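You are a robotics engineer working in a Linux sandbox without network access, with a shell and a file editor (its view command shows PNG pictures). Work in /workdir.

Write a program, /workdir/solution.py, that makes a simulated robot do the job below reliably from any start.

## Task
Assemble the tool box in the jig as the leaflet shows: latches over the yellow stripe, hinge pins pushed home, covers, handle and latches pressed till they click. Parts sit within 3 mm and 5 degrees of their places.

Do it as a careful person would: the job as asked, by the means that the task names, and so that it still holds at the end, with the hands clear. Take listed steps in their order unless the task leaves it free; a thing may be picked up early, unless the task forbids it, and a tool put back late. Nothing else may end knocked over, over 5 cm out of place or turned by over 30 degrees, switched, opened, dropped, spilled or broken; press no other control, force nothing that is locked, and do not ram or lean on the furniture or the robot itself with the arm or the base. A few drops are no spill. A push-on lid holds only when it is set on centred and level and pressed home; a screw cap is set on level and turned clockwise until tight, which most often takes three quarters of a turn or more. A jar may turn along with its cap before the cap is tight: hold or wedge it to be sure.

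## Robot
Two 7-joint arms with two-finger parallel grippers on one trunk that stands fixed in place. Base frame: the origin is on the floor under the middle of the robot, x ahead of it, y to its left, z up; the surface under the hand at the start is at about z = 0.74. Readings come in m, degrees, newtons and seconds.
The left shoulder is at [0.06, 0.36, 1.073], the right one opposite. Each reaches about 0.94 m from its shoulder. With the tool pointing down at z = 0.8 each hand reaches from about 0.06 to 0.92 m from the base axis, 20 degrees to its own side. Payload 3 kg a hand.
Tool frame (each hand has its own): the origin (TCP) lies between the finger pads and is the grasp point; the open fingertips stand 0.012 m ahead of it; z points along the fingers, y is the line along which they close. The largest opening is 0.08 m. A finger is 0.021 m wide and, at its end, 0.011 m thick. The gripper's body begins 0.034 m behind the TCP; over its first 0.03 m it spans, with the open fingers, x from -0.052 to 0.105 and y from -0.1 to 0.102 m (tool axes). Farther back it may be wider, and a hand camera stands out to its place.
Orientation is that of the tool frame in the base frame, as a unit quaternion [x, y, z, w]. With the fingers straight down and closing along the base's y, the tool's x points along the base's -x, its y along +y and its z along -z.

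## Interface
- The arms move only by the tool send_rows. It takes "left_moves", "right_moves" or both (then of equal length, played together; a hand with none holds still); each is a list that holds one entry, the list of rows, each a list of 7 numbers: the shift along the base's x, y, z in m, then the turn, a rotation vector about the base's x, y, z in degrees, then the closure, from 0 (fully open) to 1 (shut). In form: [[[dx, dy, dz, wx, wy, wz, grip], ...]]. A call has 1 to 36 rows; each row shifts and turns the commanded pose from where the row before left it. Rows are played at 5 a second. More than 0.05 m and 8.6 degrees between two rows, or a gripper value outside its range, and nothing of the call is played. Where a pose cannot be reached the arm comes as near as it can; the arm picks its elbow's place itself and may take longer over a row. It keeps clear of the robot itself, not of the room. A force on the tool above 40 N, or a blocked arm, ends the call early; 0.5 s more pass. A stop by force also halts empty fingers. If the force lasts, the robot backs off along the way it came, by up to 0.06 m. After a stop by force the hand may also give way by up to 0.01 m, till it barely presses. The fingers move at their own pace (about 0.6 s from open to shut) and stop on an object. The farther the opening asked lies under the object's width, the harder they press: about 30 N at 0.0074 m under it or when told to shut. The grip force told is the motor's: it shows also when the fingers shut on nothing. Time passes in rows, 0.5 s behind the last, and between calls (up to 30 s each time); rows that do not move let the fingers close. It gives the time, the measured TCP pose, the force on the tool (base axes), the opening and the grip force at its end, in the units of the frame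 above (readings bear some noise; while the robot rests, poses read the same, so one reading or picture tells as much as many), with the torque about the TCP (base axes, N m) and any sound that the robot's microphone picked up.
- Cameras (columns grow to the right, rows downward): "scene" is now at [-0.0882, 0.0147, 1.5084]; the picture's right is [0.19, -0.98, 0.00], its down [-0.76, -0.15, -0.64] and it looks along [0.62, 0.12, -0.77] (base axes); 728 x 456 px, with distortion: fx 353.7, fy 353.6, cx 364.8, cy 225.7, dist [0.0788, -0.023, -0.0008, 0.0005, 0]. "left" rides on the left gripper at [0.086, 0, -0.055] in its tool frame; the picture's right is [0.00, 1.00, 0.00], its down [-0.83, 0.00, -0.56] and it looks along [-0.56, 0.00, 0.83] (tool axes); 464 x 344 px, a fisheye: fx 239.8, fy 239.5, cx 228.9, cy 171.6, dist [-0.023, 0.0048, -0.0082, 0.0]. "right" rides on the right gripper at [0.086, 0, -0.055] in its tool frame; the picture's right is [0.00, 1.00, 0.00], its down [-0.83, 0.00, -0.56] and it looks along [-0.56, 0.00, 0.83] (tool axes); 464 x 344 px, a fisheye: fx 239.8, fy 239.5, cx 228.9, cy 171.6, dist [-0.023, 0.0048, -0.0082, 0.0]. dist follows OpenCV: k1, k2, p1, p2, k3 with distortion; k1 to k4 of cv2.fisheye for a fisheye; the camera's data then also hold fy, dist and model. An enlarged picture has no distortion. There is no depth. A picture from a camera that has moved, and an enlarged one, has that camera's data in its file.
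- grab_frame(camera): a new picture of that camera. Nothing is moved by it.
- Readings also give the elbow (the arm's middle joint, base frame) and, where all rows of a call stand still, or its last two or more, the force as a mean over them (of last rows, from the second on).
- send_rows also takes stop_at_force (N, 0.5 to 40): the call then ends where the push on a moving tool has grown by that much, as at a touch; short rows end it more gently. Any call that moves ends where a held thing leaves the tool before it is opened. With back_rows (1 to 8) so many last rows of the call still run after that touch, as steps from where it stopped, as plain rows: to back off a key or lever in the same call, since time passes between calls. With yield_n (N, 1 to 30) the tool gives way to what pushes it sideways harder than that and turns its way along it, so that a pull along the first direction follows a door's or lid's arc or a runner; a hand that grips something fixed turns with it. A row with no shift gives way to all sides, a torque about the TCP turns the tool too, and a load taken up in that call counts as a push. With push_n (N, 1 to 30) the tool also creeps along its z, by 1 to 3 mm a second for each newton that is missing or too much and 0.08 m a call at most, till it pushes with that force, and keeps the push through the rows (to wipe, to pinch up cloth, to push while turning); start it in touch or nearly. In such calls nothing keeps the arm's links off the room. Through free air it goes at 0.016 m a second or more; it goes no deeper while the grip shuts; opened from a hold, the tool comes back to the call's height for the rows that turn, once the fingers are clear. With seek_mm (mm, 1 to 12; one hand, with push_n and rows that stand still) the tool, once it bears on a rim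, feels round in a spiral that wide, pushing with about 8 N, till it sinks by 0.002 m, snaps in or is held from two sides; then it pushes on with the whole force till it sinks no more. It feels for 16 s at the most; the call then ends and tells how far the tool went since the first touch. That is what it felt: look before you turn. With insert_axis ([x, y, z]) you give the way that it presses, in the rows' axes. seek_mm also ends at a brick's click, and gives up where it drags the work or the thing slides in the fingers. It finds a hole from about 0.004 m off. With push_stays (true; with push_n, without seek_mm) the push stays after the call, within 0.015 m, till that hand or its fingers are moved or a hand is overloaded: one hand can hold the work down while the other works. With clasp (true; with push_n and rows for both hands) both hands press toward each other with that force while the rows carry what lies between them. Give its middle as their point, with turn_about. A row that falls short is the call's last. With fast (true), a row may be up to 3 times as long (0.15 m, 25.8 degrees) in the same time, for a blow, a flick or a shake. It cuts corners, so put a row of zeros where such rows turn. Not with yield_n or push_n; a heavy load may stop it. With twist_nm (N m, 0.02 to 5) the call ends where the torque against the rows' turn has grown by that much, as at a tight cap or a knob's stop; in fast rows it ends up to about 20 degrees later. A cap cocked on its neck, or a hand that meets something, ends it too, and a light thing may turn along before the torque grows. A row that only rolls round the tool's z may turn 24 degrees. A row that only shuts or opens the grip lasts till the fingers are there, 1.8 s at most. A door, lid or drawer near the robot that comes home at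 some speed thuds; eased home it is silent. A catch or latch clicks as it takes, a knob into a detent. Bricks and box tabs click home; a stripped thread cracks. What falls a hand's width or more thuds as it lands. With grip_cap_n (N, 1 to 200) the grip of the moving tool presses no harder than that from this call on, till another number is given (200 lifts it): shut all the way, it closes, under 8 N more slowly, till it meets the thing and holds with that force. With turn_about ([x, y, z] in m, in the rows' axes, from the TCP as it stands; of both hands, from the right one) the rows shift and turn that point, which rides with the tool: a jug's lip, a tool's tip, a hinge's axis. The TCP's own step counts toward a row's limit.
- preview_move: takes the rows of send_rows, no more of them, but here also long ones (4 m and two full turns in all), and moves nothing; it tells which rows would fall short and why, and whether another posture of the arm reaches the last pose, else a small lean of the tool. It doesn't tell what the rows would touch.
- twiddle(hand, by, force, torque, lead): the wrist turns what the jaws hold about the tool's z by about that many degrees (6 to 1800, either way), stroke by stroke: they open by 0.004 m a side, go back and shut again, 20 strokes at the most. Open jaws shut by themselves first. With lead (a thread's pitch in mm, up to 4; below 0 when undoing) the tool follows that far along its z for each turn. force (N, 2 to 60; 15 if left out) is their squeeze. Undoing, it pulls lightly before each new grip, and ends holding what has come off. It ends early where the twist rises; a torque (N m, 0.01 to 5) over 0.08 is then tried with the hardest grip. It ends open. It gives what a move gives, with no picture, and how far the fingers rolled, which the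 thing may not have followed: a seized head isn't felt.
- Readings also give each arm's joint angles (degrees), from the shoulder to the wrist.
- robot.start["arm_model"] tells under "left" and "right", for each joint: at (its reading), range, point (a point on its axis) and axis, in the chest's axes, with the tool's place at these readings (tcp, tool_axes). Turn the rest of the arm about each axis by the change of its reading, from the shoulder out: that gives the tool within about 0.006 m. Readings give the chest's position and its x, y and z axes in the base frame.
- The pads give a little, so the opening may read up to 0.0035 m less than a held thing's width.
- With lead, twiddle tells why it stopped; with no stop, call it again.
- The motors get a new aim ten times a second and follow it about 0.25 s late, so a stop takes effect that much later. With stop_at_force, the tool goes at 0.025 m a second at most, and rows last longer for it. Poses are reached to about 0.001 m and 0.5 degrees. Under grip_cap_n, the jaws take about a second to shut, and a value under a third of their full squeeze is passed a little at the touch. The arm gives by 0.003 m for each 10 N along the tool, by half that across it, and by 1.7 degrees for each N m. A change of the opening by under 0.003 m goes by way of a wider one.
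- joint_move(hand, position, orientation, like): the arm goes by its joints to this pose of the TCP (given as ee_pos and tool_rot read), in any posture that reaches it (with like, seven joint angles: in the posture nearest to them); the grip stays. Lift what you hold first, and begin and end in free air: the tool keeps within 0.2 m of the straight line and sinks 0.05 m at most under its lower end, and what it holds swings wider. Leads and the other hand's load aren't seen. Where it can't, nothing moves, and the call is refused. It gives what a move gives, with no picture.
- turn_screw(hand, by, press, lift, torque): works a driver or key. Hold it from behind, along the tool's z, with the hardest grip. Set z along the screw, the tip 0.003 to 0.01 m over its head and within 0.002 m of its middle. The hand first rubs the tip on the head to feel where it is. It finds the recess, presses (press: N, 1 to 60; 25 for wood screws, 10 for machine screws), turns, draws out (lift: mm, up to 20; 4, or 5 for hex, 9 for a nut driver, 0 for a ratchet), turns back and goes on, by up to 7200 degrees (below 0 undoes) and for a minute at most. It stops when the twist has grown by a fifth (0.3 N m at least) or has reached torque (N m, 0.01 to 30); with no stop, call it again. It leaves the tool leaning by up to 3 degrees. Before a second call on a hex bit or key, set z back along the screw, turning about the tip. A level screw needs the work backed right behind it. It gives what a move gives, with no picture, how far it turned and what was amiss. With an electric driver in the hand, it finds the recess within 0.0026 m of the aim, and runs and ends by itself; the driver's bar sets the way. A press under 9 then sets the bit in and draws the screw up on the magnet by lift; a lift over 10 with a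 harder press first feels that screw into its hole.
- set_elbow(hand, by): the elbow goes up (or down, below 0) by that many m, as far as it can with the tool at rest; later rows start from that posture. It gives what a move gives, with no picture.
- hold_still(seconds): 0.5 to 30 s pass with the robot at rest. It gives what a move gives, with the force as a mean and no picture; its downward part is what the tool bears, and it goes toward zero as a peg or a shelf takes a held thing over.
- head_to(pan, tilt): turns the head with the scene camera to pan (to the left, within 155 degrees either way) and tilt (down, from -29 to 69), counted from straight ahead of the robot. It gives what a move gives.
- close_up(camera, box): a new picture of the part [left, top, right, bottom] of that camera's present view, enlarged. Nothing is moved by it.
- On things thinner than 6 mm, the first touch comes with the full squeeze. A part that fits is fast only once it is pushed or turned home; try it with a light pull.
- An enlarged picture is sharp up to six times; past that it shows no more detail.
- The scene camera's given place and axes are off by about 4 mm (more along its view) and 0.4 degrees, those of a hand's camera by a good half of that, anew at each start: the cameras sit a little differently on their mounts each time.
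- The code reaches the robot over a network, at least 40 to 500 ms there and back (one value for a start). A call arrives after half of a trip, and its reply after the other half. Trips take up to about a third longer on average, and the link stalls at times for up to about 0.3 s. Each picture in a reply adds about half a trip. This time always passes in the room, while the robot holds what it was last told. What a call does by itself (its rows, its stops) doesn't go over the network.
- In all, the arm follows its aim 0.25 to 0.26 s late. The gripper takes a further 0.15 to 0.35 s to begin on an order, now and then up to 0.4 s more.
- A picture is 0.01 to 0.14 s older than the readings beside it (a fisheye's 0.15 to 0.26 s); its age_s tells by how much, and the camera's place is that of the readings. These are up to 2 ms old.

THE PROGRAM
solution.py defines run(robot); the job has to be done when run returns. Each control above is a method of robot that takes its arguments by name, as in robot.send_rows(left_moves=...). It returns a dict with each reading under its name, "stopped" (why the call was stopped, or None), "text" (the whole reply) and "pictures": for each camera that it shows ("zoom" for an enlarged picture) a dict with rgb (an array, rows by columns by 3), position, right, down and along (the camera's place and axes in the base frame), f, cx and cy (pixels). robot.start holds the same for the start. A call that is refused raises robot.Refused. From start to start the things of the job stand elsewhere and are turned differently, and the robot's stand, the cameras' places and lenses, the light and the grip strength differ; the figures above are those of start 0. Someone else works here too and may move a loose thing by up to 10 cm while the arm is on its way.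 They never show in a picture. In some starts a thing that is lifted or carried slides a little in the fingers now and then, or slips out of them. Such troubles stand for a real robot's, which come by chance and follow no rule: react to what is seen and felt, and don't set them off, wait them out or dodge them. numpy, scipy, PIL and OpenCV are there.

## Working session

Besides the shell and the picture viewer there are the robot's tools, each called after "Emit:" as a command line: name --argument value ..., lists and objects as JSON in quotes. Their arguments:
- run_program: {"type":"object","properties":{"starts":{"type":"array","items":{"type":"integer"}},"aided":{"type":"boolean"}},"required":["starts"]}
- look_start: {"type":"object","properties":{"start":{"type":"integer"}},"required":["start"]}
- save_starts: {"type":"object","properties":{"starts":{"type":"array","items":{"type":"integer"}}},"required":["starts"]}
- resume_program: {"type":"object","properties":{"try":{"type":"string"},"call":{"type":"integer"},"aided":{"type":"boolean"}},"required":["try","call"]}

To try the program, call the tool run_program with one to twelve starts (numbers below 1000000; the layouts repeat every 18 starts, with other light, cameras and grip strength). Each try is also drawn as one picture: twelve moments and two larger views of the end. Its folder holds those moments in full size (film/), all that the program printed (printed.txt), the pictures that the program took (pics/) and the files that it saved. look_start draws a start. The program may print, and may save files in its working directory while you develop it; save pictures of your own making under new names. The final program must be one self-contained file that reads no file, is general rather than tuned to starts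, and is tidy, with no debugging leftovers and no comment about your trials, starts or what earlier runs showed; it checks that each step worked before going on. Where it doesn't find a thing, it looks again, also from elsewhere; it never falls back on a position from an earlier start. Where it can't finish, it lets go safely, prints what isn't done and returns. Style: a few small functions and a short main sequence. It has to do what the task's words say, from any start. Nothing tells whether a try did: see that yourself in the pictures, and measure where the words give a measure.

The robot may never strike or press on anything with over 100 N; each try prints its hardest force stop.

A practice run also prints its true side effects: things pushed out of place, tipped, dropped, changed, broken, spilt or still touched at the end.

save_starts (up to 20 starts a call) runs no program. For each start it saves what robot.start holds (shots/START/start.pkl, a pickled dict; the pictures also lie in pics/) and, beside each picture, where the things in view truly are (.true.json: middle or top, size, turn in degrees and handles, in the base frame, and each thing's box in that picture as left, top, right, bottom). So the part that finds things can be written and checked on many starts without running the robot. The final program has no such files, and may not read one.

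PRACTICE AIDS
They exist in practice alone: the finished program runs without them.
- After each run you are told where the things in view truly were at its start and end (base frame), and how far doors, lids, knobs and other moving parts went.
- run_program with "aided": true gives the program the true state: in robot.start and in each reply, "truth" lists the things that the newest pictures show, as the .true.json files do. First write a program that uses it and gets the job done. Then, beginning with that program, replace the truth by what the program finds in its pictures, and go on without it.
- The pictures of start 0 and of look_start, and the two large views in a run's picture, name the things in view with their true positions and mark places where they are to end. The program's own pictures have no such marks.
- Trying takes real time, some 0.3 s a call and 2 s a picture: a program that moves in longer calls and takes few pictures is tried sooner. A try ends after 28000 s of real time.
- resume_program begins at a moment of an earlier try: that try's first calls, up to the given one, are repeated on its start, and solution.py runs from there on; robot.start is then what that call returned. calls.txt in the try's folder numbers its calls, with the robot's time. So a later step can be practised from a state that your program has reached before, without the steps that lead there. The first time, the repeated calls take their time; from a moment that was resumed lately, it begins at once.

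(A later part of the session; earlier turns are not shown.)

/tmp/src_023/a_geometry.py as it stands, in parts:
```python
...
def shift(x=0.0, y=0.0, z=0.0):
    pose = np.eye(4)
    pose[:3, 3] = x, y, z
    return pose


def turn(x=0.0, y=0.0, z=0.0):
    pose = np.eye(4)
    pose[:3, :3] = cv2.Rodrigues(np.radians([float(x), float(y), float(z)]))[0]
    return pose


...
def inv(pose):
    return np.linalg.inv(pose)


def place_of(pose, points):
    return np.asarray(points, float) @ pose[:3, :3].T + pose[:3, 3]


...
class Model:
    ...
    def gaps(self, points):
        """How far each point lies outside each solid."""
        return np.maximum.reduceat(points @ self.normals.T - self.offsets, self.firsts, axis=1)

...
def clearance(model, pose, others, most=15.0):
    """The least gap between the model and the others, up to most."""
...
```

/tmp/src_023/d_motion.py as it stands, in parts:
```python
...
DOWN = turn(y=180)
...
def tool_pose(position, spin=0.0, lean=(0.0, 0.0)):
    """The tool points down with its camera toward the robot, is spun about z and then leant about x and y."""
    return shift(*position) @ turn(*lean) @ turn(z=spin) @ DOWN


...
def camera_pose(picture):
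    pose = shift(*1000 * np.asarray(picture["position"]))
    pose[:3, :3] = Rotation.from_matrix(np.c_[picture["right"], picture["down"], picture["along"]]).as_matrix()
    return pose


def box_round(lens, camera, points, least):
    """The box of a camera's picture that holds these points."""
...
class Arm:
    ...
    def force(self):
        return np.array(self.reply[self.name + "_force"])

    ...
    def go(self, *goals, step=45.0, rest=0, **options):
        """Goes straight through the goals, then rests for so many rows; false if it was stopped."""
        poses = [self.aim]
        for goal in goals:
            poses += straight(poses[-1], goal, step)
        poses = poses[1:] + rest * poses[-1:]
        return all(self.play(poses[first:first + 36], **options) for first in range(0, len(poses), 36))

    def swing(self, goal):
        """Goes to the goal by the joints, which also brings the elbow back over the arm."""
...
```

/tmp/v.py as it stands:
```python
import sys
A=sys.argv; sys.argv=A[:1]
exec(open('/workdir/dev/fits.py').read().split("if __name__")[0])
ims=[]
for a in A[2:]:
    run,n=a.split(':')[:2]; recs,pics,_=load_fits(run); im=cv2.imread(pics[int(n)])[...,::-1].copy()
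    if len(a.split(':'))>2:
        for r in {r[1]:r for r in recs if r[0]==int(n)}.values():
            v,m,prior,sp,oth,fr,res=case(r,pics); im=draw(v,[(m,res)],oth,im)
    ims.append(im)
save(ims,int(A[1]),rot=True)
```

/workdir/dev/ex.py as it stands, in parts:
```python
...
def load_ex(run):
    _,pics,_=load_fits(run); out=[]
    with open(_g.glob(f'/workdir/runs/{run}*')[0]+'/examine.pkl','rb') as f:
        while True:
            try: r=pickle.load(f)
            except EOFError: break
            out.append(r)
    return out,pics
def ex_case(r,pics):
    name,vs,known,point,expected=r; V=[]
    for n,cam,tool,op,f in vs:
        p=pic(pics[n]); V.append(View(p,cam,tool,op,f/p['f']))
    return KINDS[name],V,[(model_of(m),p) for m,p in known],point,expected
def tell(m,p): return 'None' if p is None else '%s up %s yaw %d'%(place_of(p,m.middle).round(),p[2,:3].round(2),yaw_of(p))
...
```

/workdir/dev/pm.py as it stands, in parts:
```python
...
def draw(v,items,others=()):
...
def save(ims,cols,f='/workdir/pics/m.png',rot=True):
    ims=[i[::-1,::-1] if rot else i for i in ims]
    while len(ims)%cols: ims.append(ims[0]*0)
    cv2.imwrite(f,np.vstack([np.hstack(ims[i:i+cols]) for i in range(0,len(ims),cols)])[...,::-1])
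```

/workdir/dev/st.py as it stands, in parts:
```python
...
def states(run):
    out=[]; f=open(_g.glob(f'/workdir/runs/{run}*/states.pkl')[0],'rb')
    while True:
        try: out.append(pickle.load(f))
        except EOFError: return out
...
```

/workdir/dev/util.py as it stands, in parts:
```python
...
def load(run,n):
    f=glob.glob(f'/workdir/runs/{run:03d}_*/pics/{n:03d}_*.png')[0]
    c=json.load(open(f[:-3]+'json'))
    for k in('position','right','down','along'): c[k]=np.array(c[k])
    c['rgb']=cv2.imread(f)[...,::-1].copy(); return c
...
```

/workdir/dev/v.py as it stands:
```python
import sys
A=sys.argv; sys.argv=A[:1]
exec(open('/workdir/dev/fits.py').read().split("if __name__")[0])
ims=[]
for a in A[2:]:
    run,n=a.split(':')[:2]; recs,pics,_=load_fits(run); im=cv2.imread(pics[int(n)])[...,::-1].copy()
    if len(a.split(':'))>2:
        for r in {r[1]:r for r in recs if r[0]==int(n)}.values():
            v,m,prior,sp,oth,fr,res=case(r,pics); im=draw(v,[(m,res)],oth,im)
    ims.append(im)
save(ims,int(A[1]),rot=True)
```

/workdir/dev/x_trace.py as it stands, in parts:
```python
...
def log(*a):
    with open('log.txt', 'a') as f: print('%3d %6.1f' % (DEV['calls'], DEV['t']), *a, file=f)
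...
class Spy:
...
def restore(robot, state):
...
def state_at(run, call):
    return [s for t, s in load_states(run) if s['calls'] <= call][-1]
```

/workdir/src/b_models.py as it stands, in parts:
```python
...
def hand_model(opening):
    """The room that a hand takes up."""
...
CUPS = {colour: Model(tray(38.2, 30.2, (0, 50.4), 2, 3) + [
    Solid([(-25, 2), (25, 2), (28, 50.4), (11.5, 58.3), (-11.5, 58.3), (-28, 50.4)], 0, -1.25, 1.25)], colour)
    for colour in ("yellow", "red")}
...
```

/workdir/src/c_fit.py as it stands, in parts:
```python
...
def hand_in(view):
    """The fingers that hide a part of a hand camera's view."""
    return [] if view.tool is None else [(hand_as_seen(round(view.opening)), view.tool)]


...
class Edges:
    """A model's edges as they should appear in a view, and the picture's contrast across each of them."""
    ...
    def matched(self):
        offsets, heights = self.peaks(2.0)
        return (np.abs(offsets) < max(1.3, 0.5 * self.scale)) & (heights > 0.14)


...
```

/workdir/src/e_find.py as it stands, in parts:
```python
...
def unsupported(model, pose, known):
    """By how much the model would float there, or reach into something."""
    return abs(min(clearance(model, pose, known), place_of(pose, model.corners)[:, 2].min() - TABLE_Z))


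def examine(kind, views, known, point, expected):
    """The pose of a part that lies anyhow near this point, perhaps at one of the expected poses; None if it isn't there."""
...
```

```bash
cd /workdir && ls dev && cat dev/ed.py dev/build.py dev/lib.py dev/x_trace.py dev/lg.sh dev/x_free.py dev/t.py dev/ex.py /tmp/t4.py
```

```text
ba.py
base0.py
bench0.pkl
bench1.pkl
bench13.pkl
bench2.pkl
bench3.pkl
bench4.pkl
bench5.pkl
bench6.pkl
bench7.pkl
bench8.pkl
bench9.pkl
benches.pkl
benches0.pkl
benches5.pkl
build.py
ed.py
ex.py
fits.py
ins.py
lg.sh
lib.py
mont.py
mount.py
p.py
pm.py
st.py
t.py
tune.py
util.py
v.py
x_collect.py
x_common.py
x_drag.py
x_explore.py
x_free.py
x_probe.py
x_reach.py
x_servo.py
x_touch.py
x_trace.py
import re
def sub(f,a,b,n=1):
    s=open(f).read(); assert s.count(a)>=1,(f,a); open(f,'w').write(s.replace(a,b) if n==0 else s.replace(a,b,n))
def func(f,name,new):
    """replace top-level def/class name with new text"""
    s=open(f).read(); m=re.search(r'^(@[^\n]*\n)?(def|class) %s\b.*?(?=^\S|\Z)'%name,s,re.S|re.M)
    m=re.search(r'^(?:@[^\n]*\n)?(?:def|class) %s\b[^\n]*\n(?:(?:[ \t][^\n]*)?\n)*'%name,s,re.M); assert m,(f,name)
    tail='\n\n' if m.end()<len(s) else ''
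    open(f,'w').write(s[:m.start()]+(new.strip('\n')+'\n'+tail if new else '')+s[m.end():])
A,B,C,D,E_,F,G,H,I,J=['/workdir/src/'+x for x in 'a_geometry.py b_models.py c_fit.py d_motion.py e_find.py f_kinds.py g_bench.py h_plan.py i_work.py j_main.py'.split()]
"""build.py [extra files]: concatenates src/*.py (+ extras) into solution.py"""
import glob,sys
fs=sorted(glob.glob('/workdir/src/*.py'))+sys.argv[1:]
open('/workdir/solution.py','w').write(''.join(open(f).read() for f in fs))
import os; os.environ['OPENBLAS_NUM_THREADS']='1'
import glob as _g, pickle, json, time, sys
for _f in sorted(_g.glob('/workdir/src/*.py')): exec(compile(open(_f).read(),_f,'exec'))
np.set_printoptions(precision=2,suppress=True,linewidth=200)
class Fake:
    def __init__(s,n): s.start=pickle.load(open(f'/workdir/shots/{n}/start.pkl','rb'))
def pic(f):
    c=json.load(open(f[:-3]+'json')); c['rgb']=cv2.imread(f)[...,::-1].copy(); return c
def zooms(d): return [pic(f) for f in sorted(_g.glob(f'/workdir/runs/{d}/pics/*zoom.png'))]
def truth(n):
    out={}
    for c in ('scene','left','right'):
        for t in json.load(open(f'/workdir/shots/{n%18}/pics/000_{c}.true.json'))['things']: out[t['name'],tuple(t['centre'])]=t
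    return list(out.values())
def draw(v,items,others=(),im=None):
    im=np.clip(v.rgb,0,255).astype('u1').copy() if im is None else im
    for m,T in items:
        e=Edges(v,m,T,[o for o in others if o[1] is not T]+list(hand_in(v)),2)
        if not len(e.kind): continue
        for p,k,o in zip(e.pixels,e.kind,e.matched()):
            cv2.circle(im,tuple(np.rint(p*16).astype(int)),12,((0,255,255) if k==2 else (0,0,255)) if o else (255,0,255),-1,cv2.LINE_AA,4)
    return im
def save(ims,cols,f='/workdir/pics/m.png',rot=False):
    ims=[i[::-1,::-1] if rot else i for i in ims]
    while len(ims)%cols: ims.append(ims[0]*0)
    cv2.imwrite(f,np.vstack([np.hstack(ims[i:i+cols]) for i in range(0,len(ims),cols)])[...,::-1])
if 'hand_in' not in globals():
    def hand_in(v): return []


# ---- development tracing (not part of the final program)
import time, pickle, traceback, os
np.set_printoptions(precision=1, suppress=True, linewidth=220)
DEV = {'calls': 0, 't': 0.0, 'pic': 0, 'bench': None, 't0': time.time(), 'robot': None}
NAMES = {id(v): k for k, v in list(globals().items()) if isinstance(v, Model)}
NAMES.update({id(v): k for k, v in CUPS.items()})
def log(*a):
    with open('log.txt', 'a') as f: print('%3d %6.1f' % (DEV['calls'], DEV['t']), *a, file=f)
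def spin_and_lean(tool):
    axis = np.cross((0, 0, -1), tool[:3, 2])
    lean = unit(axis)[:2] * np.degrees(np.arctan2(np.linalg.norm(axis), -tool[2, 2]))
    return yaw_of(turn(*-lean) @ tool @ DOWN), lean
def _short(x):
    if isinstance(x, Thing): return '%s@%s' % (NAMES[id(x.model)], x.middle.round())
    if isinstance(x, (Arm, Kind)): return x.name
    if isinstance(x, Hold):
        t = x.pose @ x.grip.tool; s, l = spin_and_lean(t)
        return 'Hold(%s c%.1f w%.0f at %s spin %d lean %s post %s)' % (x.arm.name, x.cost, x.grip.width, t[:3, 3].round(), s, l.round(), np.int32(x.arm.posture(t)[0]))
    if isinstance(x, Route): return 'Route(%s meet %s)' % (_short(x.put), None if x.meeting is None else six_of(x.meeting).round())
    if isinstance(x, np.ndarray) and x.shape == (4, 4): return str(six_of(x).round())
    if isinstance(x, (Bench, list)) or callable(x): return ''
    return str(x)
class Spy:
    def __init__(s, robot): s.r, s.start, s.Refused = robot, robot.start, robot.Refused
    def __getattr__(s, name):
        def call(**k):
            try: r = getattr(s.r, name)(**k)
            except s.Refused as e:
                log('   REFUSED', name, str(e)[:200], np.int32(k.get('like', []))); raise
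            DEV['calls'] += 1; DEV['t'] = r.get('t', DEV['t'])
            DEV['reply'] = r
            if name in ('send_rows', 'joint_move'):
                h = k.get('hand') or ('left' if 'left_moves' in k else 'right')
                with open('all.txt', 'a') as f: print(DEV['calls'], DEV['t'], h[0], len(k.get(h + '_moves', [[]])[0]), k.get('stop_at_force', ''), np.array(r[h + '_ee_pos']) * 1000, r[h + '_force'], round(r[h + '_width'] * 1000, 1), np.int32(r[h + '_joint angles']), 'STOP' * bool(r['stopped']), file=f)
                if name == 'joint_move' and np.abs(np.array(k['like']) - r[h + '_joint angles']).max() > 8: log('   unlike', h, np.int32(k['like']), np.int32(r[h + '_joint angles']))
                odd = [l for l in r['text'].split('\n') if not l.startswith(('t:', 'left_', 'right_', 'chest', 'head', 'stops so far', 'stopped', 'left joints', 'right joints'))]
                if r['stopped'] or odd or DEV.get('all'):
                    log('   !', h, (r['stopped'] or '').replace('the force on the tool changed by as much as was asked', 'TOUCH').split(';')[0][:120], odd, 'at', np.array(r[h + '_ee_pos']) * 1000, 'F', r[h + '_force'], 'w', round(r[h + '_width'] * 1000, 1))
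            return r
        return call
def _wrap(name):
    inner = globals()[name]
    def f(*a, **k):
        log(name, *[_short(x) for x in a]); return inner(*a, **k)
    globals()[name] = f
for _n in DEV.get('wrap', 'drag pick set_down hand_over insert push_home set_aside in_the_way search study'.split()): _wrap(_n)
_fit = fit
def fit(model, pose, views, spread, others=(), frame=None):
    r = _fit(model, pose, views, spread, others, frame)
    if views[0].tool is not None and not DEV.get('quiet'):
        fr = pose @ shift(*model.middle) if frame is None else frame
        log('   fit', NAMES[id(model)], 'pic', getattr(views[0], 'n', '?'), 'd', six_of(inv(fr) @ r.pose @ inv(pose) @ fr), 'q %.2f %.2f' % r[1:], 'mid', place_of(r.pose, model.middle), 'yaw %.1f' % yaw_of(r.pose))
        if hasattr(views[0], 'n'):
            with open('fits.pkl', 'ab') as f:
                pickle.dump((views[0].n, NAMES[id(model)], pose, spread, [(NAMES.get(id(m), 'hand'), p) for m, p in others], frame, r.pose, views[0].pose, views[0].tool, views[0].opening, views[0].f), f)
    return r
_look = Arm.look
def look(self, points):
    v = _look(self, points); v.n = DEV['pic'] = DEV['calls']
    return v
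Arm.look = look
_settle = Arm.settle
def settle(self, goal, within=1.0):
    e0, n = six_of(inv(self.tool) @ goal), DEV['calls']; _settle(self, goal, within)
    with open('settle.txt', 'a') as f: print(n, self.name, DEV['calls'] - n, e0, six_of(inv(self.tool) @ goal).round(2).tolist(), file=f)
Arm.settle = settle
_close_on = close_on
def close_on(arm, part, grip):
    try: _close_on(arm, part, grip)
    finally: log('   closed', round(arm.opening, 1), 'of', grip.width, 'F', arm.force)
_let_go = let_go
def let_go(arm, *a):
    p = arm.tool @ arm.hold
    log('   let go', six_of(inv(DEV['bench'].named['jig'].pose) @ p), 'F', arm.force); _let_go(arm, *a)
_verify = verify
def verify(bench, part, place):
    _verify(bench, part, place); log('   off', (six_of(inv(place @ nearest_twin(part.kind, place, part.pose)) @ part.pose) / 0.3)[[0, 1, 5]])
_calibrate = calibrate
def calibrate(bench):
    old = [a.mount for a in bench.arms]; _calibrate(bench)
    log('calibrated', [(six_of(inv(m) @ a.mount).round(2).tolist(), round(a.zoom, 4)) for m, a in zip(old, bench.arms)], six_of(bench.named['jig'].pose).round(2).tolist())
_examine = examine
def examine(kind, views, known, point, expected):
    with open('examine.pkl', 'ab') as f:
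        pickle.dump((kind.name, [(v.n, v.pose, v.tool, v.opening, v.f) for v in views], [(NAMES[id(m)], p) for m, p in known], point, expected), f)
    DEV['quiet'], t = True, time.time(); r = _examine(kind, views, known, point, expected); DEV['quiet'] = False
    log('   examined', kind.name, [v.n for v in views], point, None if r is None else (place_of(r, kind.model.middle), r[2, :3].round(2).tolist(), round(yaw_of(r))), 'real %d' % (time.time() - t))
    return r
def _init(s, text):
    Exception.__init__(s, text); log('TROUBLE', text); print(DEV['calls'], text)
Trouble.__init__ = _init
def dump(bench, tag):
    state = dict(things=[(NAMES[id(t.model)], t.pose, t.kind and t.kind.name, t.loose) for t in bench.things], lost=[t.lost for t in bench.things],
                 named={k: bench.things.index(t) for k, t in bench.named.items()}, fix=bench.head_fix, extent=bench.extent,
                 arms=[(a.mount, a.zoom, a.asked, a.aim) for a in bench.arms], calls=DEV['calls'], start={**bench.robot.start, 'text': '', 'pictures': {k: {**v, 'rgb': np.shape(v['rgb'])} for k, v in bench.robot.start['pictures'].items()}}, tools=[a.tool for a in bench.arms])
    with open('states.pkl', 'ab') as f: pickle.dump((tag, state), f)
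_assemble = assemble
def assemble(bench, name, parent, slot):
    log('=== assemble', name, slot[:3, 3], 'real %d' % (time.time() - DEV['t0'])); dump(bench, name)
    _assemble(bench, name, parent, slot)
_prepare = prepare
def prepare(bench):
    DEV['bench'] = bench; _prepare(bench); dump(bench, 'prepared')
def restore(robot, state):
    start = dict(state['start']); start['pictures'] = {k: {**v, 'rgb': np.zeros(v['rgb'], 'u1')} for k, v in start['pictures'].items()}
    now = {k: v for k, v in robot.start.items() if k != 'pictures'}
    robot.start = start; b = Bench(robot)
    for nm, p, k, loose in state['things']: b.add(CUPS[nm] if nm in CUPS else globals()[nm], p, KINDS.get(k)).loose = loose
    b.named = {k: b.things[i] for k, i in state['named'].items()}; b.head_fix, b.extent = state['fix'], state['extent']
    for a, (m, z, asked, aim) in zip(b.arms, state['arms']):
        a.mount, a.zoom, a.asked, a.aim = m, z, asked, aim
        if 'left_ee_pos' in now: a.reply = now
    for t, l in zip(b.things, state.get('lost', [])): t.lost = l
    DEV['calls'] = state['calls']; DEV['bench'] = b
    return b
_run = run
def run(robot):
    try: _run(Spy(robot))
    except Exception as e:
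        log(traceback.format_exc()[-900:]); print('EXC', DEV['calls'], repr(e))
    log('END real %d' % (time.time() - DEV['t0']))
def load_states(run):
    S, f = [], open('/workdir/runs/%s/states.pkl' % run, 'rb')
    while True:
        try: S.append(pickle.load(f))
        except EOFError: return S
def state_at(run, call):
    return [s for t, s in load_states(run) if s['calls'] <= call][-1]
#!/bin/bash
# lg.sh run [from-call] : condensed log
awk -v a=${2:-0} -v b=${3:-99999} '$1+0>=a && $1+0<=b' /workdir/runs/$1*/log.txt | grep -v "^ *File\|^    [a-z~^ ]\|Traceback\|^$" | sed -e 's/stopped in row/row/; s/ ([a-z]* hand)//; s/the force on the tool changed by as much as was asked.*com[a-z ]*/TOUCH/; s/  */ /g; s/\[ /[/g; s/ \]/]/g; s/\. / /g; s/\.\]/]/g' | cut -c1-${W:-200}
def load_states(run):
    S, f = [], open('/workdir/runs/%s/states.pkl' % run, 'rb')
    while True:
        try: S.append(pickle.load(f))
        except EOFError: return S
def run(robot):
    robot = Spy(robot)
    b = restore(robot, load_states('023_start14')[0][1])
    arm = b.arms[1]; arm.asked = 0; arm.aim = arm.tool
    part = min([p for p in b.loose() if p.model is LATCH], key=lambda p: p.middle[1])
    way = unit(part.pose[:3, 2] * (1, 1, 0)); log('way', way, arm.tool[:3, 3])
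    start = arm.tool
    def rep(tag, ok): log(tag, ok, six_of(shift(*-start[:3, 3]) @ arm.tool @ inv(start) @ shift(*start[:3, 3])).round(2).tolist(), arm.force, arm.reply['right_torque'], arm.opening)
    for k in range(70):
        ok = arm.go(shift(*(28 * way + arm.force) / 5) @ arm.aim, step=2, rest=12)
        rep('pull', ok)
        if k % 10 == 9: arm.look(part.corners)
        if (arm.tool - start)[:3, 3] @ way > 35: break
    rep('lift', arm.go(shift(z=20) @ arm.aim, step=3, rest=2))
    arm.look(part.corners)
"""t.py run ... : offline head survey"""
exec(open('/workdir/dev/lib.py').read())
ims=[]; out={}
names={id(v):k for k,v in globals().items() if isinstance(v,Model)}; names.update({id(v):k for k,v in CUPS.items()})
for run in sys.argv[1:]:
    s=int(run.split('start')[1]); T=truth(s); d=[t for t in T if t['name']=='divider']
    Js=(round((d[0]['centre'][0]*1000+177-15)/50)*50+15,round((np.mean([t['centre'][1] for t in d])*1000-165)/50)*50)
    z=[p for p in zooms(run) if p['rgb'].shape[1]==728]; V=[View(p,camera_pose(p)) for p in z][:4]; v=V[0]
    t=time.time(); b=Bench(Fake(s%18))
    def calibrate(b):
        for th in b.things[:3]: th.pose=shift(*Js,752)@turn(z=-90)
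    find_station(b,V); first_survey(b,V)
    line=''
    out[s]=[(names[id(th.model)],th.pose,th.kind and th.kind.name) for th in b.things]
    for th in b.things[3:]:
        name=th.kind.name.split()[-1] if th.kind else names[id(th.model)]; c=th.middle; p=th.pose
        tt=[x for x in T if name in x['name'].split()[-1]]
        if th.lost: e='LOST'
        elif tt:
            x=min(tt,key=lambda x:np.linalg.norm(np.array(x['centre'][:2])*1000-c[:2])); e=(np.linalg.norm(np.array(x['centre'][:2])*1000-c[:2]),wrap((yaw_of(p)-x['yaw'])*(1 if name in('body','lid','latch') else 2)))
            if name=='pin' and e[0]<4 or e[0]<3 and abs(e[1])<7: continue
            e='%d,%d'%e
        else: e='%d,%d'%(*(p[:2,3]-Js),)
        line+=' %s[%s]'%(name[:5],e)
    print(run,round(time.time()-t),line,flush=True)
    pickle.dump(out[s],open('/workdir/dev/bench%d.pkl'%(s%18),'wb'))
"""ex.py run[:call] ... : replays examine; library for tests of it"""
exec(open('/workdir/dev/fits.py').read().split("if __name__")[0])
def load_ex(run):
    _,pics,_=load_fits(run); out=[]
    with open(_g.glob(f'/workdir/runs/{run}*')[0]+'/examine.pkl','rb') as f:
        while True:
            try: r=pickle.load(f)
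            except EOFError: break
            out.append(r)
    return out,pics
def ex_case(r,pics):
    name,vs,known,point,expected=r; V=[]
    for n,cam,tool,op,f in vs:
        p=pic(pics[n]); V.append(View(p,cam,tool,op,f/p['f']))
    return KINDS[name],V,[(model_of(m),p) for m,p in known],point,expected
def tell(m,p): return 'None' if p is None else '%s up %s yaw %d'%(place_of(p,m.middle).round(),p[2,:3].round(2),yaw_of(p))
if __name__=='__main__':
    for a in sys.argv[1:]:
        run=a.split(':')[0]; R,pics=load_ex(run)
        for r in R:
            if ':' in a and str(r[1][-1][0]) not in a.split(':')[1].split(','): continue
            c=ex_case(r,pics); t=time.time(); p=examine(*c)
            print(run,r[1][-1][0],r[0],tell(c[0].model,p),'t %d'%(time.time()-t),flush=True)
exec(open('/workdir/dev/ex.py').read().split("\nif __name__")[0])
import re
for run in sys.argv[1:]:
    sel=run.split(':')[1].split(',') if ':' in run else None; run=run.split(':')[0]
    R,pics=load_ex(run); L={int(l.split()[0]):l for l in open(_g.glob(f'/workdir/runs/{run}*')[0]+'/log.txt') if 'examined' in l}
    for r in R:
        n=r[1][-1][0]
        if sel and str(n) not in sel: continue
        c=ex_case(r,pics); t=time.time(); p=examine(*c); m=c[0].model; t=time.time()-t
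        q=fit(m,p,c[1],np.zeros(6),c[2]) if p is not None else (0,0,0)
        old=re.sub(r' +',' ',L[n].split('] ',2)[2]).replace('array','').strip()
        print(run[-2:],n,r[0],tell(m,p),'q %.2f %.2f'%q[1:],'t %d'%t,'| old',old[:75],flush=True)
```

```bash
cd /workdir && cat > /tmp/t5.py <<'EOF'
exec(open('/workdir/dev/ex.py').read().split("\nif __name__")[0])
run,sel=sys.argv[1].split(':')
R,pics=load_ex(run)
_j=judged
def judged(model,pose,views,known,spreads):
    s,p=_j(model,pose,views,known,spreads)
    E=[Edges(v,model,p,[*known,*hand_in(v)],2) for v in views]
    cnt=[(int(e.matched()[e.kind==2].sum()),int((e.kind==2).sum()),int(e.matched()[e.kind<2].sum()),int((e.kind<2).sum())) for e in E if len(e.kind)>5]
    print('  %.2f'%s,tell(model,p),'uns %.1f'%unsupported(model,p,known),np.sum(cnt,0),flush=True)
    return s,p
for r in R:
    if str(r[1][-1][0]) in sel.split(','):
        c=ex_case(r,pics); p=examine(*c); print(tell(c[0].model,p))
        save([draw(v,[(c[0].model,p)],c[2]) for v in c[1]],3,rot=True)
EOF
python /tmp/t5.py 029_start32:627
```

```text
  0.67 [ 762. -344.  786.] up [0.02 0.39 0.92] yaw 99 uns 1.5 [ 445  882 1043 2415]
  1.11 [ 767. -355.  756.] up [0.01 0.02 1.  ] yaw 99 uns 2.5 [ 572  898 1847 2340]
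  1.36 [ 772. -354.  756.] up [-0. -0.  1.] yaw -80 uns 0.0 [ 909 1048 1790 2276]
  1.13 [ 768. -355.  760.] up [-0.01  0.04 -1.  ] yaw -80 uns 0.7 [633 878 240 342]
  1.31 [ 772. -354.  761.] up [ 0.01 -0.04 -1.  ] yaw 99 uns 1.0 [ 877 1014  258  338]
  1.12 [ 768. -355.  760.] up [-0.01  0.05 -1.  ] yaw -80 uns 0.1 [605 875 247 343]
  1.11 [ 767. -355.  755.] up [0.01 0.01 1.  ] yaw 99 uns 3.3 [ 588  901 1791 2332]
  1.08 [ 768. -355.  760.] up [-0.01  0.03 -1.  ] yaw -80 uns 0.9 [619 878 217 342]
  1.39 [ 772. -354.  761.] up [ 0.   -0.05 -1.  ] yaw 99 uns 0.9 [ 880 1014  310  347]
[ 772. -354.  761.] up [ 0.   -0.05 -1.  ] yaw 99
```

View /workdir/pics/m.png

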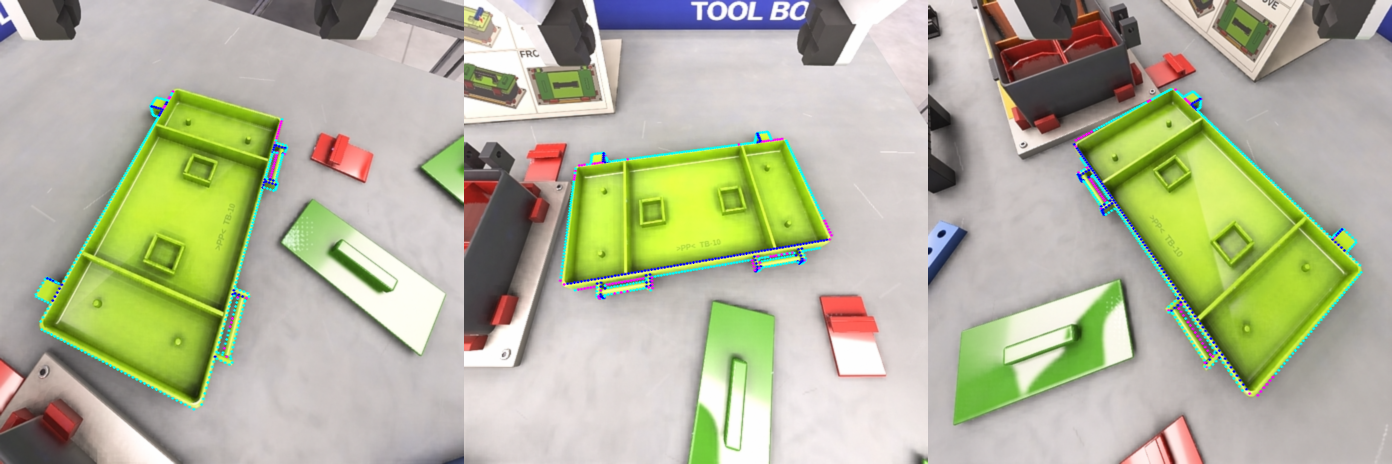

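```bash
cd /workdir && W=220 dev/lg.sh 029_start26 745 900 | grep -v "fit \|study\|examined" | head -60; echo; W=220 dev/lg.sh 029_start32 1485 1505; grep -E "^(76[0-9]|77[0-5]) " runs/029_start26/all.txt; grep -E "^(149[5-9]|150[0-2]) " runs/029_start32/all.txt
```

```text
764 1517.5 pick LATCH@[769 -201 747] Hold(right c4.5 w40 at [766 -205 756] spin 48 lean [18 -16] post [13 51 0 93 42 20 -73])
766 1524.6 ! right row 8: TOUCH [] at [765.2 -205.1 777.3] F [-1.2, -1.2, -1.2] w 51.7
766 1524.6 TROUBLE the fingers met something beside the latch
775 1535.3 search LATCH@[769 -201 747] 
799 1575.4 === assemble latch [75.2 -79.7 46.7] real 1723
804 1587.8 pick LATCH@[770 -201 747] Hold(right c12.6 w40 at [766 -205 756] spin 48 lean [18 -16] post [13 51 0 93 42 20 -73])
806 1595.1 ! right row 8: TOUCH [] at [764.6 -204.8 776.9] F [-0.9, -2.4, -0.2] w 52.0
806 1595.1 TROUBLE the fingers met something beside the latch
818 1608.4 search LATCH@[770 -201 747] 
842 1648.6 === assemble latch [75.2 -79.7 46.7] real 1810
847 1660.9 pick LATCH@[770 -201 747] Hold(right c20.6 w40 at [766 -205 756] spin 48 lean [18 -16] post [13 51 0 93 42 20 -73])
849 1668.4 ! right row 9: TOUCH [] at [765.4 -205.6 777.1] F [-1.1, -1.2, -1.1] w 52.0
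849 1668.4 TROUBLE the fingers met something beside the latch
858 1677.6 search LATCH@[770 -201 747] 
882 1718.9 === assemble latch [75.2 -79.7 46.7] real 1896
887 1731.3 pick LATCH@[769 -201 747] Hold(right c28.6 w40 at [765 -205 756] spin 48 lean [18 -16] post [13 51 0 93 42 20 -73])
889 1737.9 ! right row 8: TOUCH [] at [764.8 -204.6 777.5] F [-1.6, -1.2, -0.6] w 51.7
889 1737.9 TROUBLE the fingers met something beside the latch

1490 2833.9 fit HOLDER pic 1482 d [0.4 0.1 0.1 -0.2 -0.2 -0.1] q 0.77 0.95 mid [714.6 51.4 833.1] yaw 90.2
1490 2833.9 off [0.4 0 -0.1]
1490 2833.9 === assemble holder [100.8 0 9.3] real 3740
1497 2847.3 fit HOLDER pic 1497 d [-0.5 0.6 -0.1 0 -0 0.1] q 0.95 0.64 mid [463.6 -70.6 746.9] yaw 7.1
1497 2847.3 pick HOLDER@[464 -71 747] Hold(right c5.5 w22 at [463 -68 759] spin 97 lean [-12 -1] post [36 29 0 130 -22 28 -39])
1499 2852.4 ! right row 8: TOUCH [] at [464.2 -68.1 779.9] F [1.0, -0.2, 0.3] w 30.8
1499 2852.4 TROUBLE the fingers met something beside the holder
761 1514.0 r 1  [ 763.8 -204.5  907.1] [0.2, 0.4, -0.7] 51.7 [ 10  40   2  83  -1  56 -59] 
762 1515.8 r 0  [ 765.3 -206.1  911.1] [-0.3, 0.7, 0.0] 51.7 [ 11  33   0 100  30  29 -61] 
763 1517.5 r 4  [ 764.9 -206.3  823.1] [-0.1, 0.3, -0.1] 51.7 [  9  43   3  98  33  22 -66] 
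765 1522.0 r 4  [ 765.7 -205.1  807.1] [-0.3, 0.7, 1.6] 51.7 [  8  45   4  97  33  21 -66] 
766 1524.6 r 10 6 [ 765.2 -205.1  777.3] [-1.2, -1.2, -1.2] 51.7 [  7  49   5  95  33  19 -68] STOP
767 1526.1 l 3  [ 379.4  539.6 1149.8] [0.0, -0.5, -0.1] 11.0 [-29 -34   0 140   0  74  -9] 
768 1527.5 r 3  [ 765.2 -205.4  797.9] [0.5, 0.1, -0.1] 51.7 [  8  46   4  97  32  20 -66] 
769 1529.9 r 3  [ 764.4 -203.9  910.4] [-0.1, 0.4, 0.1] 51.7 [ 10  33   1 100  28  29 -59] 
770 1533.8 r 0  [ 380.  -540.5 1130.3] [0.1, -0.1, 0.1] 51.7 [-29 -34   0 142   0  71  -9] 
771 1535.3 r 3  [ 380.  -540.4 1130.3] [0.4, -0.5, 0.5] 51.7 [-29 -34   0 142   0  71  -9] 
1495 2845.7 r 0  [463.4 -68.3 882.1] [-0.9, 1.1, 0.7] 30.8 [ 35  12   3 132 -16  42 -46] 
1496 2847.3 r 4  [463.8 -69.2 822. ] [-0.3, 0.3, -0.1] 30.8 [ 35  20   2 132 -19  35 -43] 
1498 2850.1 r 4  [463.1 -68.4 806.8] [-0.4, 0.5, 0.4] 30.8 [ 37  22   0 132 -19  33 -43] 
1499 2852.4 r 10 6 [464.2 -68.1 779.9] [1.0, -0.2, 0.3] 30.8 [ 37  26   0 131 -20  30 -41] STOP
1500 2853.8 l 3  [ 379.7  539.7 1149.4] [0.0, -0.3, -0.5] 79.8 [-28 -34   0 140   0  74  -9] 
1501 2855.2 r 3  [463.2 -67.8 799.8] [0.7, 0.6, 0.0] 30.8 [ 37  23   0 132 -19  32 -42] 
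1502 2856.4 r 2  [462.9 -68.2 881.4] [0.1, 0.8, -1.8] 30.8 [ 36  12   2 133 -16  42 -46] 
```

```bash
cd /workdir && W=220 dev/lg.sh 029_start26 745 766; W=220 dev/lg.sh 029_start26 889 1010 | grep -v "study"; python dev/v.py 3 029_start26:764:d 029_start32:1497:d
```

```text
748 1483.4 study [763.7 -204.2 761.3] 61.609425015970956 208.30471250798547
760 1500.3 examined latch [752, 756, 760] [763.7 -204.2 761.3] (array([768.9, -201.6, 746.8]), [-0.0, 1.0, 0.0], -42) real 8
764 1517.5 fit LATCH pic 764 d [0.4 0.7 0.1 -0.1 0.1 0.1] q 0.96 0.94 mid [769.4 -200.8 746.9] yaw -41.8
764 1517.5 pick LATCH@[769 -201 747] Hold(right c4.5 w40 at [766 -205 756] spin 48 lean [18 -16] post [13 51 0 93 42 20 -73])
766 1524.6 ! right row 8: TOUCH [] at [765.2 -205.1 777.3] F [-1.2, -1.2, -1.2] w 51.7
766 1524.6 TROUBLE the fingers met something beside the latch
889 1737.9 ! right row 8: TOUCH [] at [764.8 -204.6 777.5] F [-1.6, -1.2, -0.6] w 51.7
889 1737.9 TROUBLE the fingers met something beside the latch
901 1751.1 search LATCH@[769 -201 747] 
925 1792.7 examined latch [917, 921, 925] [764.7 -202.7 760.3] (array([769.4, -201.4, 748.2]), [0.0, 1.0, 0.02], -42) real 0
925 1792.7 === assemble latch [75.2 -79.7 46.7] real 1998
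925 1792.7 in_the_way 
925 1792.7 drag LATCH@[769 -201 748] Hold(right c0.5 w0 at [765 -219 765] spin 90 lean [10 -0] post [9 53 0 83 14 42 -91]) [-14.1 -68.6 0]
929 1806.4 ! right row 7: TOUCH [] at [764.3 -219.2 766.5] F [0.1, -0.7, -0.5] w 0.0
931 1813.1 ! right row 18: the force on the tool passed its limit at 40 N (the readings are from after the stop) [] at [752.6 -279.9 753.7] F [1.0, -0.9, -0.1] w 0.9
939 1820.3 search LATCH@[758 -256 748] 
963 1857.9 examined latch [955, 959, 963] [762.2 -233.5 761] (array([767.5, -231.1, 746.8]), [-0.0, 1.0, 0.0], -44) real 7
967 1875.7 fit LATCH pic 967 d [-0.6 0.4 0.3 0.1 0.1 -0.2] q 0.93 0.71 mid [766.9 -230.7 747.1] yaw -44.2
967 1875.7 pick LATCH@[767 -231 747] Hold(right c4.1 w13 at [762 -235 757] spin 135 lean [0 0] post [10 54 0 83 0 42 -125])
970 1884.9 closed 11.1 of 12.7 F [-0.7 0.1 -0.4]
971 1886.9 set_down Hold(right c4.9 w13 at [676 -239 757] spin 59 lean [0 0] post [11 42 0 107 0 30 -48])
975 1893.5 fit LATCH pic 975 d [0.3 -0.1 -0.1 -0.2 -0.4 -0] q 0.93 0.76 mid [681.9 -242.8 776.4] yaw -120.1
976 1897.1 ! right row 9: TOUCH [] at [675.5 -239 758] F [0.2, 0.0, 0.5] w 11.1
976 1897.1 let go [227.2 -109.1 -11.5 87.9 -23.5 -23.5] F [0.2 0 0.5]
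982 1907.0 fit LATCH pic 982 d [-0.7 -0.2 0.1 0.1 0.2 -0] q 0.93 0.86 mid [681.3 -242.7 746.9] yaw -120.1
982 1907.0 pick LATCH@[681 -243 747] Hold(right c0.2 w40 at [683 -243 755] spin 149 lean [6 11] post [9 46 0 96 10 46 -148])
985 1914.8 closed 39.4 of 40 F [0.3 -0.2 -0.1]
986 1916.7 hand_over Route(Hold(left c3.2 w4 at [688 -71 867] spin -89 lean [-24 -0] post [31 46 0 82 31 41 -80]) meet [574 -35 1009 4 -41 -135])
990 1922.3 fit LATCH pic 990 d [-0 0.3 -1.1 0 0.1 0.1] q 0.92 0.89 mid [585.8 -55.2 987.4] yaw -142.2
996 1933.4 fit LATCH pic 996 d [0.1 0 -0.1 0 0.1 -0] q 0.88 0.92 mid [585.5 -55 987.4] yaw -142.2
997 1933.4 fit LATCH pic 997 d [-0.8 -0.4 0.2 0.6 0.2 0.4] q 0.93 0.89 mid [585.9 -54.1 987.3] yaw -141.8
1000 1940.0 closed 3.1 of 3.7 F [-0.6 0.3 0.1]
1000 1940.0 let go [36.6 -190.3 257.2 25.8 -21 -48.7] F [-0.5 0.8 0.5]
1006 1951.5 insert Hold(left c3.2 w4 at [688 -71 867] spin -89 lean [-24 -0] post [31 46 0 82 31 41 -80]) LID@[768 -0 832] [75 -80 47 0 0 0]
```

View /workdir/pics/m.png

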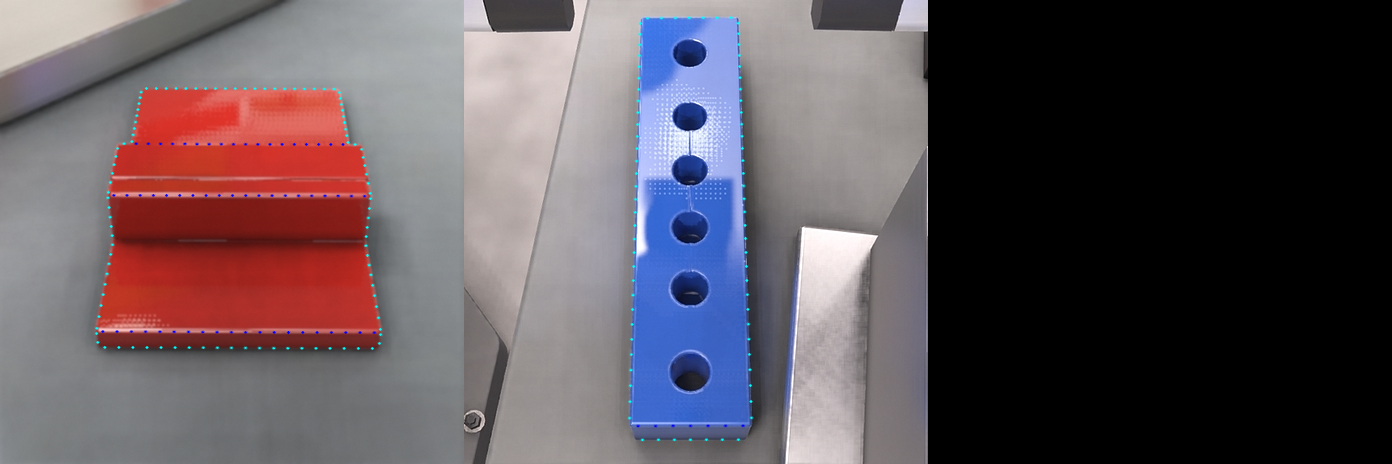

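```bash
cd /workdir && cat > /tmp/t6.py <<'EOF'
exec(open('/workdir/dev/lib.py').read())
def load_states(run):
    S, f = [], open('/workdir/runs/%s/states.pkl' % run, 'rb')
    while True:
        try: S.append(pickle.load(f))
        except EOFError: return S
def M(n): return CUPS[n] if n in CUPS else globals()[n]
for run,call,tool,op in (('029_start26',766,tool_pose((765.2,-205.1,775),48,(18,-16)),52),('029_start32',1499,tool_pose((464.2,-68.1,777.5),97,(-12,-1)),31)):
    st=[s for t,s in load_states(run) if s['calls']<=call][-1]
    hand=hand_model(op)
    print(run)
    for nm,p,k,loose in st['things']:
        m=M(nm); pts=place_of(inv(tool)@p,m.points); g=hand.gaps(pts); i=np.unravel_index(g.argmin(),g.shape)
        if g.min()<45: print('  ',nm,place_of(p,m.middle).round(),'gap %.1f'%g.min(),'solid',i[1],'at tool',pts[i[0]].round(),'clear %.1f'%clearance(hand,tool,[(m,p)],50), 'final %.1f'%clearance(hand,shift(z=-19)@tool,[(m,p)],50))
EOF
python /tmp/t6.py
```

```text
029_start26
   JIG [765.   0. 761.] gap 23.1 solid 3 at tool [-18.  70.  18.] clear 23.1 final 18.6
   PLATE [765.   0. 746.] gap 17.9 solid 2 at tool [-10.  52.  30.] clear 16.4 final 11.1
   BODY [769.  -1. 797.] gap 6.2 solid 6 at tool [-31.  96. -35.] clear 4.5 final 4.6
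   LID [768.  -0. 832.] gap 6.5 solid 6 at tool [-31.  96. -35.] clear 5.1 final 5.8
   red [796. -88. 785.] gap 37.4 solid 8 at tool [-70.  49.  -3.] clear 30.6 final 26.3
   red [734. -88. 785.] gap 13.1 solid 6 at tool [-32.  95. -20.] clear 8.7 final 9.7
   COVER [ 765. -101.  854.] gap 10.8 solid 5 at tool [-42.  98. -64.] clear 10.1 final 11.1
   HOLDER [ 764. -101.  833.] gap 29.3 solid 5 at tool [-61.  97. -43.] clear 22.1 final 25.2
   LATCH [ 776. -191.  754.] gap 5.0 solid 2 at tool [ 3. 21. 17.] clear 4.9 final 2.9
029_start32
   HOLDER [464. -71. 747.] gap 8.5 solid 0 at tool [-16. -11.  20.] clear 8.5 final 4.0
   HANDLE [ 550. -146.  765.] gap 28.0 solid 6 at tool [ 35. -74.  -5.] clear 24.4 final 14.7
   PIN_BLOCK [530.  10. 759.] gap 23.7 solid 6 at tool [-42. -87.  -9.] clear 22.8 final 5.8
   RAIL [ 505. -135.  763.] gap 0.4 solid 1 at tool [ 12. -37.  -6.] clear 0.4 final 0.2
```

```bash
cd /workdir && cat > dev/x_touch.py <<'EOF'
def run(robot):
    robot = Spy(robot)
    b = restore(robot, state_at('029_start26', 765))
    arm = b.arms[1]; arm.asked = 52; arm.aim = arm.tool
    def rep(tag, ok): log(tag, ok, arm.tool[:3, 3], arm.force.tolist(), arm.reply['right_torque'], 'tool F', (arm.tool[:3, :3].T @ arm.force).round(2).tolist(), 'T', (arm.tool[:3, :3].T @ arm.reply['right_torque']).round(3).tolist())
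    rep('rest', arm.go(arm.aim, rest=6))
    rep('down', arm.go(shift(z=-50) @ arm.aim, step=5, stop_at_force=6))
    for k in range(7):
        rep('more', arm.go(shift(z=-1.5) @ arm.aim, step=1))
        rep('rest', arm.go(arm.aim, rest=6))
        if np.linalg.norm(arm.force) > 18: break
    print(arm.tool.round(4).tolist())
    box = box_round(b.head, camera_pose(b.head), [(650, -280, 740), (850, -80, 900), (650, -80, 740), (850, -280, 900)], 100)
    robot.close_up(camera='scene', box=box)
    left = b.arms[0]; left.aim = left.tool; left.asked = 80
    t = shift(560, -40, 900) @ turn(z=-40) @ turn(y=-35) @ DOWN
    left.swing(t); left.go(t, rest=3); robot.grab_frame(camera='left')
EOF
python dev/build.py dev/x_trace.py dev/x_touch.py
```

```text
(no output)
```

Emit:
resume_program --try "029_start26" --call 765

```text
start 26: the program ran to its end; ended at 1540 s after 20 calls; force stops 1, the hardest at 40 N; side effects: tb body is still touched; picture: runs/030_start26/film.png
truly, at the start (base frame, m): tool box body middle [0.808, 0.328, 0.784], turned -76.0 degrees; small box lid middle [0.788, -0.432, 0.756], turned 79.0 degrees; divider middle [0.588, 0.187, 0.772], turned -90.0 degrees; divider middle [0.588, 0.143, 0.772], turned -90.0 degrees; parts cup middle [0.599, 0.501, 0.769], turned -98.0 degrees; parts cup middle [0.529, 0.292, 0.769], turned -29.0 degrees; parts cup middle [0.615, 0.4, 0.769], turned -78.0 degrees; parts cup middle [0.638, 0.265, 0.769], turned -108.0 degrees; hinge pin middle [0.575, 0.082, 0.765], turned -90.0 degrees; bit holder middle [0.576, -0.213, 0.747], turned 90.0 degrees; hinge pin middle [0.575, 0.038, 0.765], turned -90.0 degrees; bit holder middle [0.582, -0.284, 0.747], turned -87.0 degrees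; compartment cover middle [0.582, -0.356, 0.75], turned -86.0 degrees; clip latch middle [0.742, -0.163, 0.757], turned -28.0 degrees; compartment cover middle [0.583, -0.493, 0.75], turned 108.0 degrees; clip latch middle [0.596, -0.122, 0.75], turned -23.0 degrees
truly, at the end (base frame, m): tool box body middle [0.77, 0.001, 0.796], turned -90.0 degrees; small box lid middle [0.769, 0.001, 0.832], turned -90.0 degrees; hinge pin middle [0.84, -0.111, 0.832], turned -1.0 degrees; compartment cover middle [0.766, 0.101, 0.854], turned 90.0 degrees; clip latch middle [0.756, -0.27, 0.747], turned -53.0 degrees; compartment cover middle [0.766, -0.099, 0.854], turned -90.0 degrees; clip latch middle [0.693, 0.076, 0.833], turned -90.0 degrees; short handle middle [0.768, 0.027, 0.865], turned 90.0 degrees; leaflet middle [1.026, -0.069, 0.873], turned -83.0 degrees
[[-0.6048, -0.749, 0.2705, 764.8], [-0.6845, 0.6625, 0.3042, -205.3], [-0.4071, -0.0011, -0.9134, 767.3], [0.0, 0.0, 0.0, 1.0]]
```

```bash
cd /workdir && W=260 dev/lg.sh 030_start26; ls runs/030_start26/pics | tail -3; python - <<'EOF'
import cv2,glob,numpy as np
f=sorted(glob.glob('/workdir/runs/030_start26/pics/*.png'))[-2:]
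im=[cv2.imread(x) for x in f]; h=max(i.shape[0] for i in im)
cv2.imwrite('/workdir/pics/m.png',np.hstack([cv2.resize(i,None,fx=h/i.shape[0],fy=h/i.shape[0]) for i in im]))
EOF
```

```text
720 1505.5 rest True [766 -205.5 806] [-0.7, -0.8, 0.4] [0.02, -0.01, 0.07] tool F [0.81, -0.01, -0.8] T [-0.034, -0.022, -0.062]
721 1508.1 ! right row 8: TOUCH [] at [765.4 -205.9 777.2] F [-0.2, -0.6, -0.2] w 52.0
721 1508.1 down False [765.4 -205.9 777.2] [-0.2, -0.6, -0.2] [0.04, -0.03, 0.12] tool F [0.61, -0.25, -0.05] T [-0.053, -0.05, -0.108]
722 1509.5 more True [765.3 -205.4 776.9] [-0.6, -2.7, 0.9] [0.15, -0.01, 0.21] tool F [1.84, -1.34, -1.81] T [-0.17, -0.119, -0.154]
723 1511.8 rest True [765.3 -205.2 776.9] [-0.8, -2.7, 1.3] [0.19, 0.04, 0.22] tool F [1.8, -1.19, -2.23] T [-0.232, -0.116, -0.137]
724 1513.2 more True [764.8 -205.1 775] [-1.8, -1.7, 1.9] [0.13, 0.0, 0.16] tool F [1.48, 0.22, -2.74] T [-0.144, -0.097, -0.111]
725 1515.5 rest True [764.8 -205.1 775.1] [-1.5, -0.7, 1.0] [0.14, -0.01, 0.2] tool F [0.98, 0.66, -1.53] T [-0.159, -0.112, -0.148]
726 1516.8 more True [764.7 -205.7 773.3] [-0.2, -0.7, 0.8] [0.1, 0.02, 0.14] tool F [0.27, -0.32, -1.0] T [-0.131, -0.062, -0.095]
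727 1519.1 rest True [764.7 -205.7 773.3] [-0.5, -0.7, 0.0] [0.08, 0.04, 0.11] tool F [0.78, -0.09, -0.35] T [-0.121, -0.034, -0.067]
728 1520.3 more True [764.8 -205.5 771.4] [-1.1, -1.1, 1.1] [0.11, 0.03, 0.14] tool F [0.97, 0.09, -1.64] T [-0.144, -0.063, -0.089]
729 1522.7 rest True [764.8 -205.5 771.5] [-0.5, -1.1, -0.7] [0.12, 0.01, 0.19] tool F [1.34, -0.35, 0.17] T [-0.157, -0.083, -0.138]
730 1524.1 more True [765.3 -205.6 770.5] [-1.0, -2.0, 0.4] [0.11, 0.0, 0.15] tool F [1.81, -0.58, -1.24] T [-0.128, -0.083, -0.107]
731 1526.4 rest True [765.3 -205.5 770.4] [-1.1, -1.1, 1.3] [0.07, 0.01, 0.18] tool F [0.89, 0.09, -1.82] T [-0.122, -0.046, -0.142]
732 1527.7 more True [765 -205.4 768.4] [-1.3, -0.6, 0.6] [0.08, 0.02, 0.14] tool F [0.95, 0.57, -1.08] T [-0.119, -0.047, -0.1]
733 1530.0 rest True [765.1 -205.4 768.5] [-1.1, -0.7, 0.6] [0.05, -0.03, 0.14] tool F [0.9, 0.36, -1.06] T [-0.067, -0.058, -0.123]
734 1531.3 more True [764.8 -205.2 767.4] [-0.9, -1.7, 0.9] [0.11, -0.01, 0.12] tool F [1.34, -0.45, -1.58] T [-0.109, -0.089, -0.083]
735 1533.6 rest True [764.8 -205.3 767.3] [-1.5, -1.0, 0.7] [0.06, -0.03, 0.1] tool F [1.31, 0.46, -1.35] T [-0.056, -0.065, -0.084]
846_zoom.png
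849_left.json
849_left.png
```

View /workdir/pics/m.png

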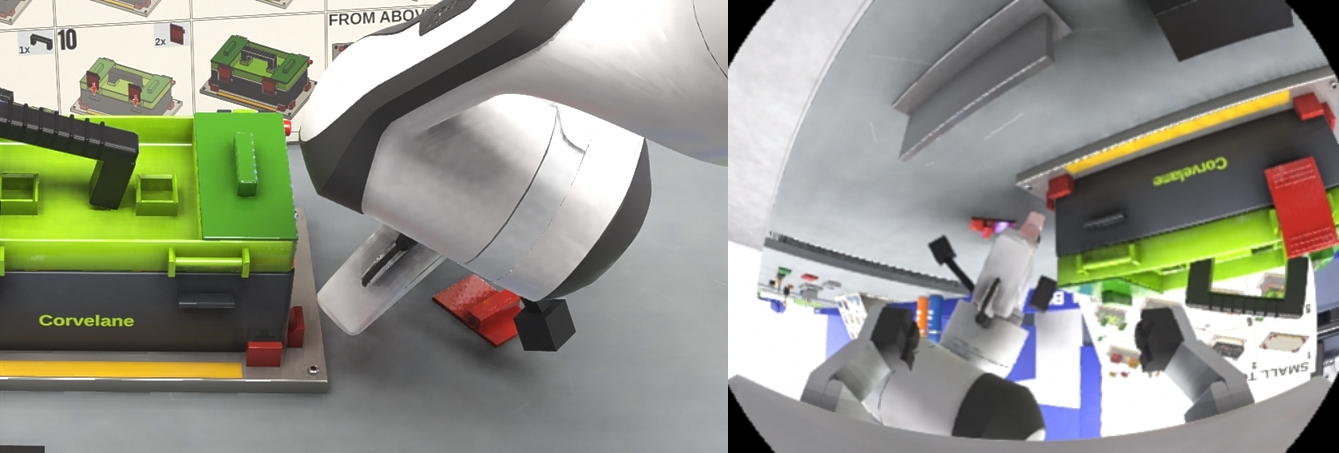

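```bash
cd /workdir && ls runs/029_start26 runs/029_start26/film; python - <<'EOF'
import cv2,glob,numpy as np
im=cv2.imread('/workdir/runs/029_start26/film.png'); print(im.shape)
EOF
```

```text
runs/029_start26:
all.txt
calls.txt
examine.pkl
film
film.png
fits.pkl
log.txt
pics
printed.txt
settle.txt
solution.py
states.pkl

runs/029_start26/film:
00_0s.png
01_51s.png
02_117s.png
03_191s.png
04_313s.png
05_482s.png
06_670s.png
07_881s.png
08_1085s.png
09_1349s.png
10_1666s.png
11_2006s.png
(1000, 1280, 3)
```

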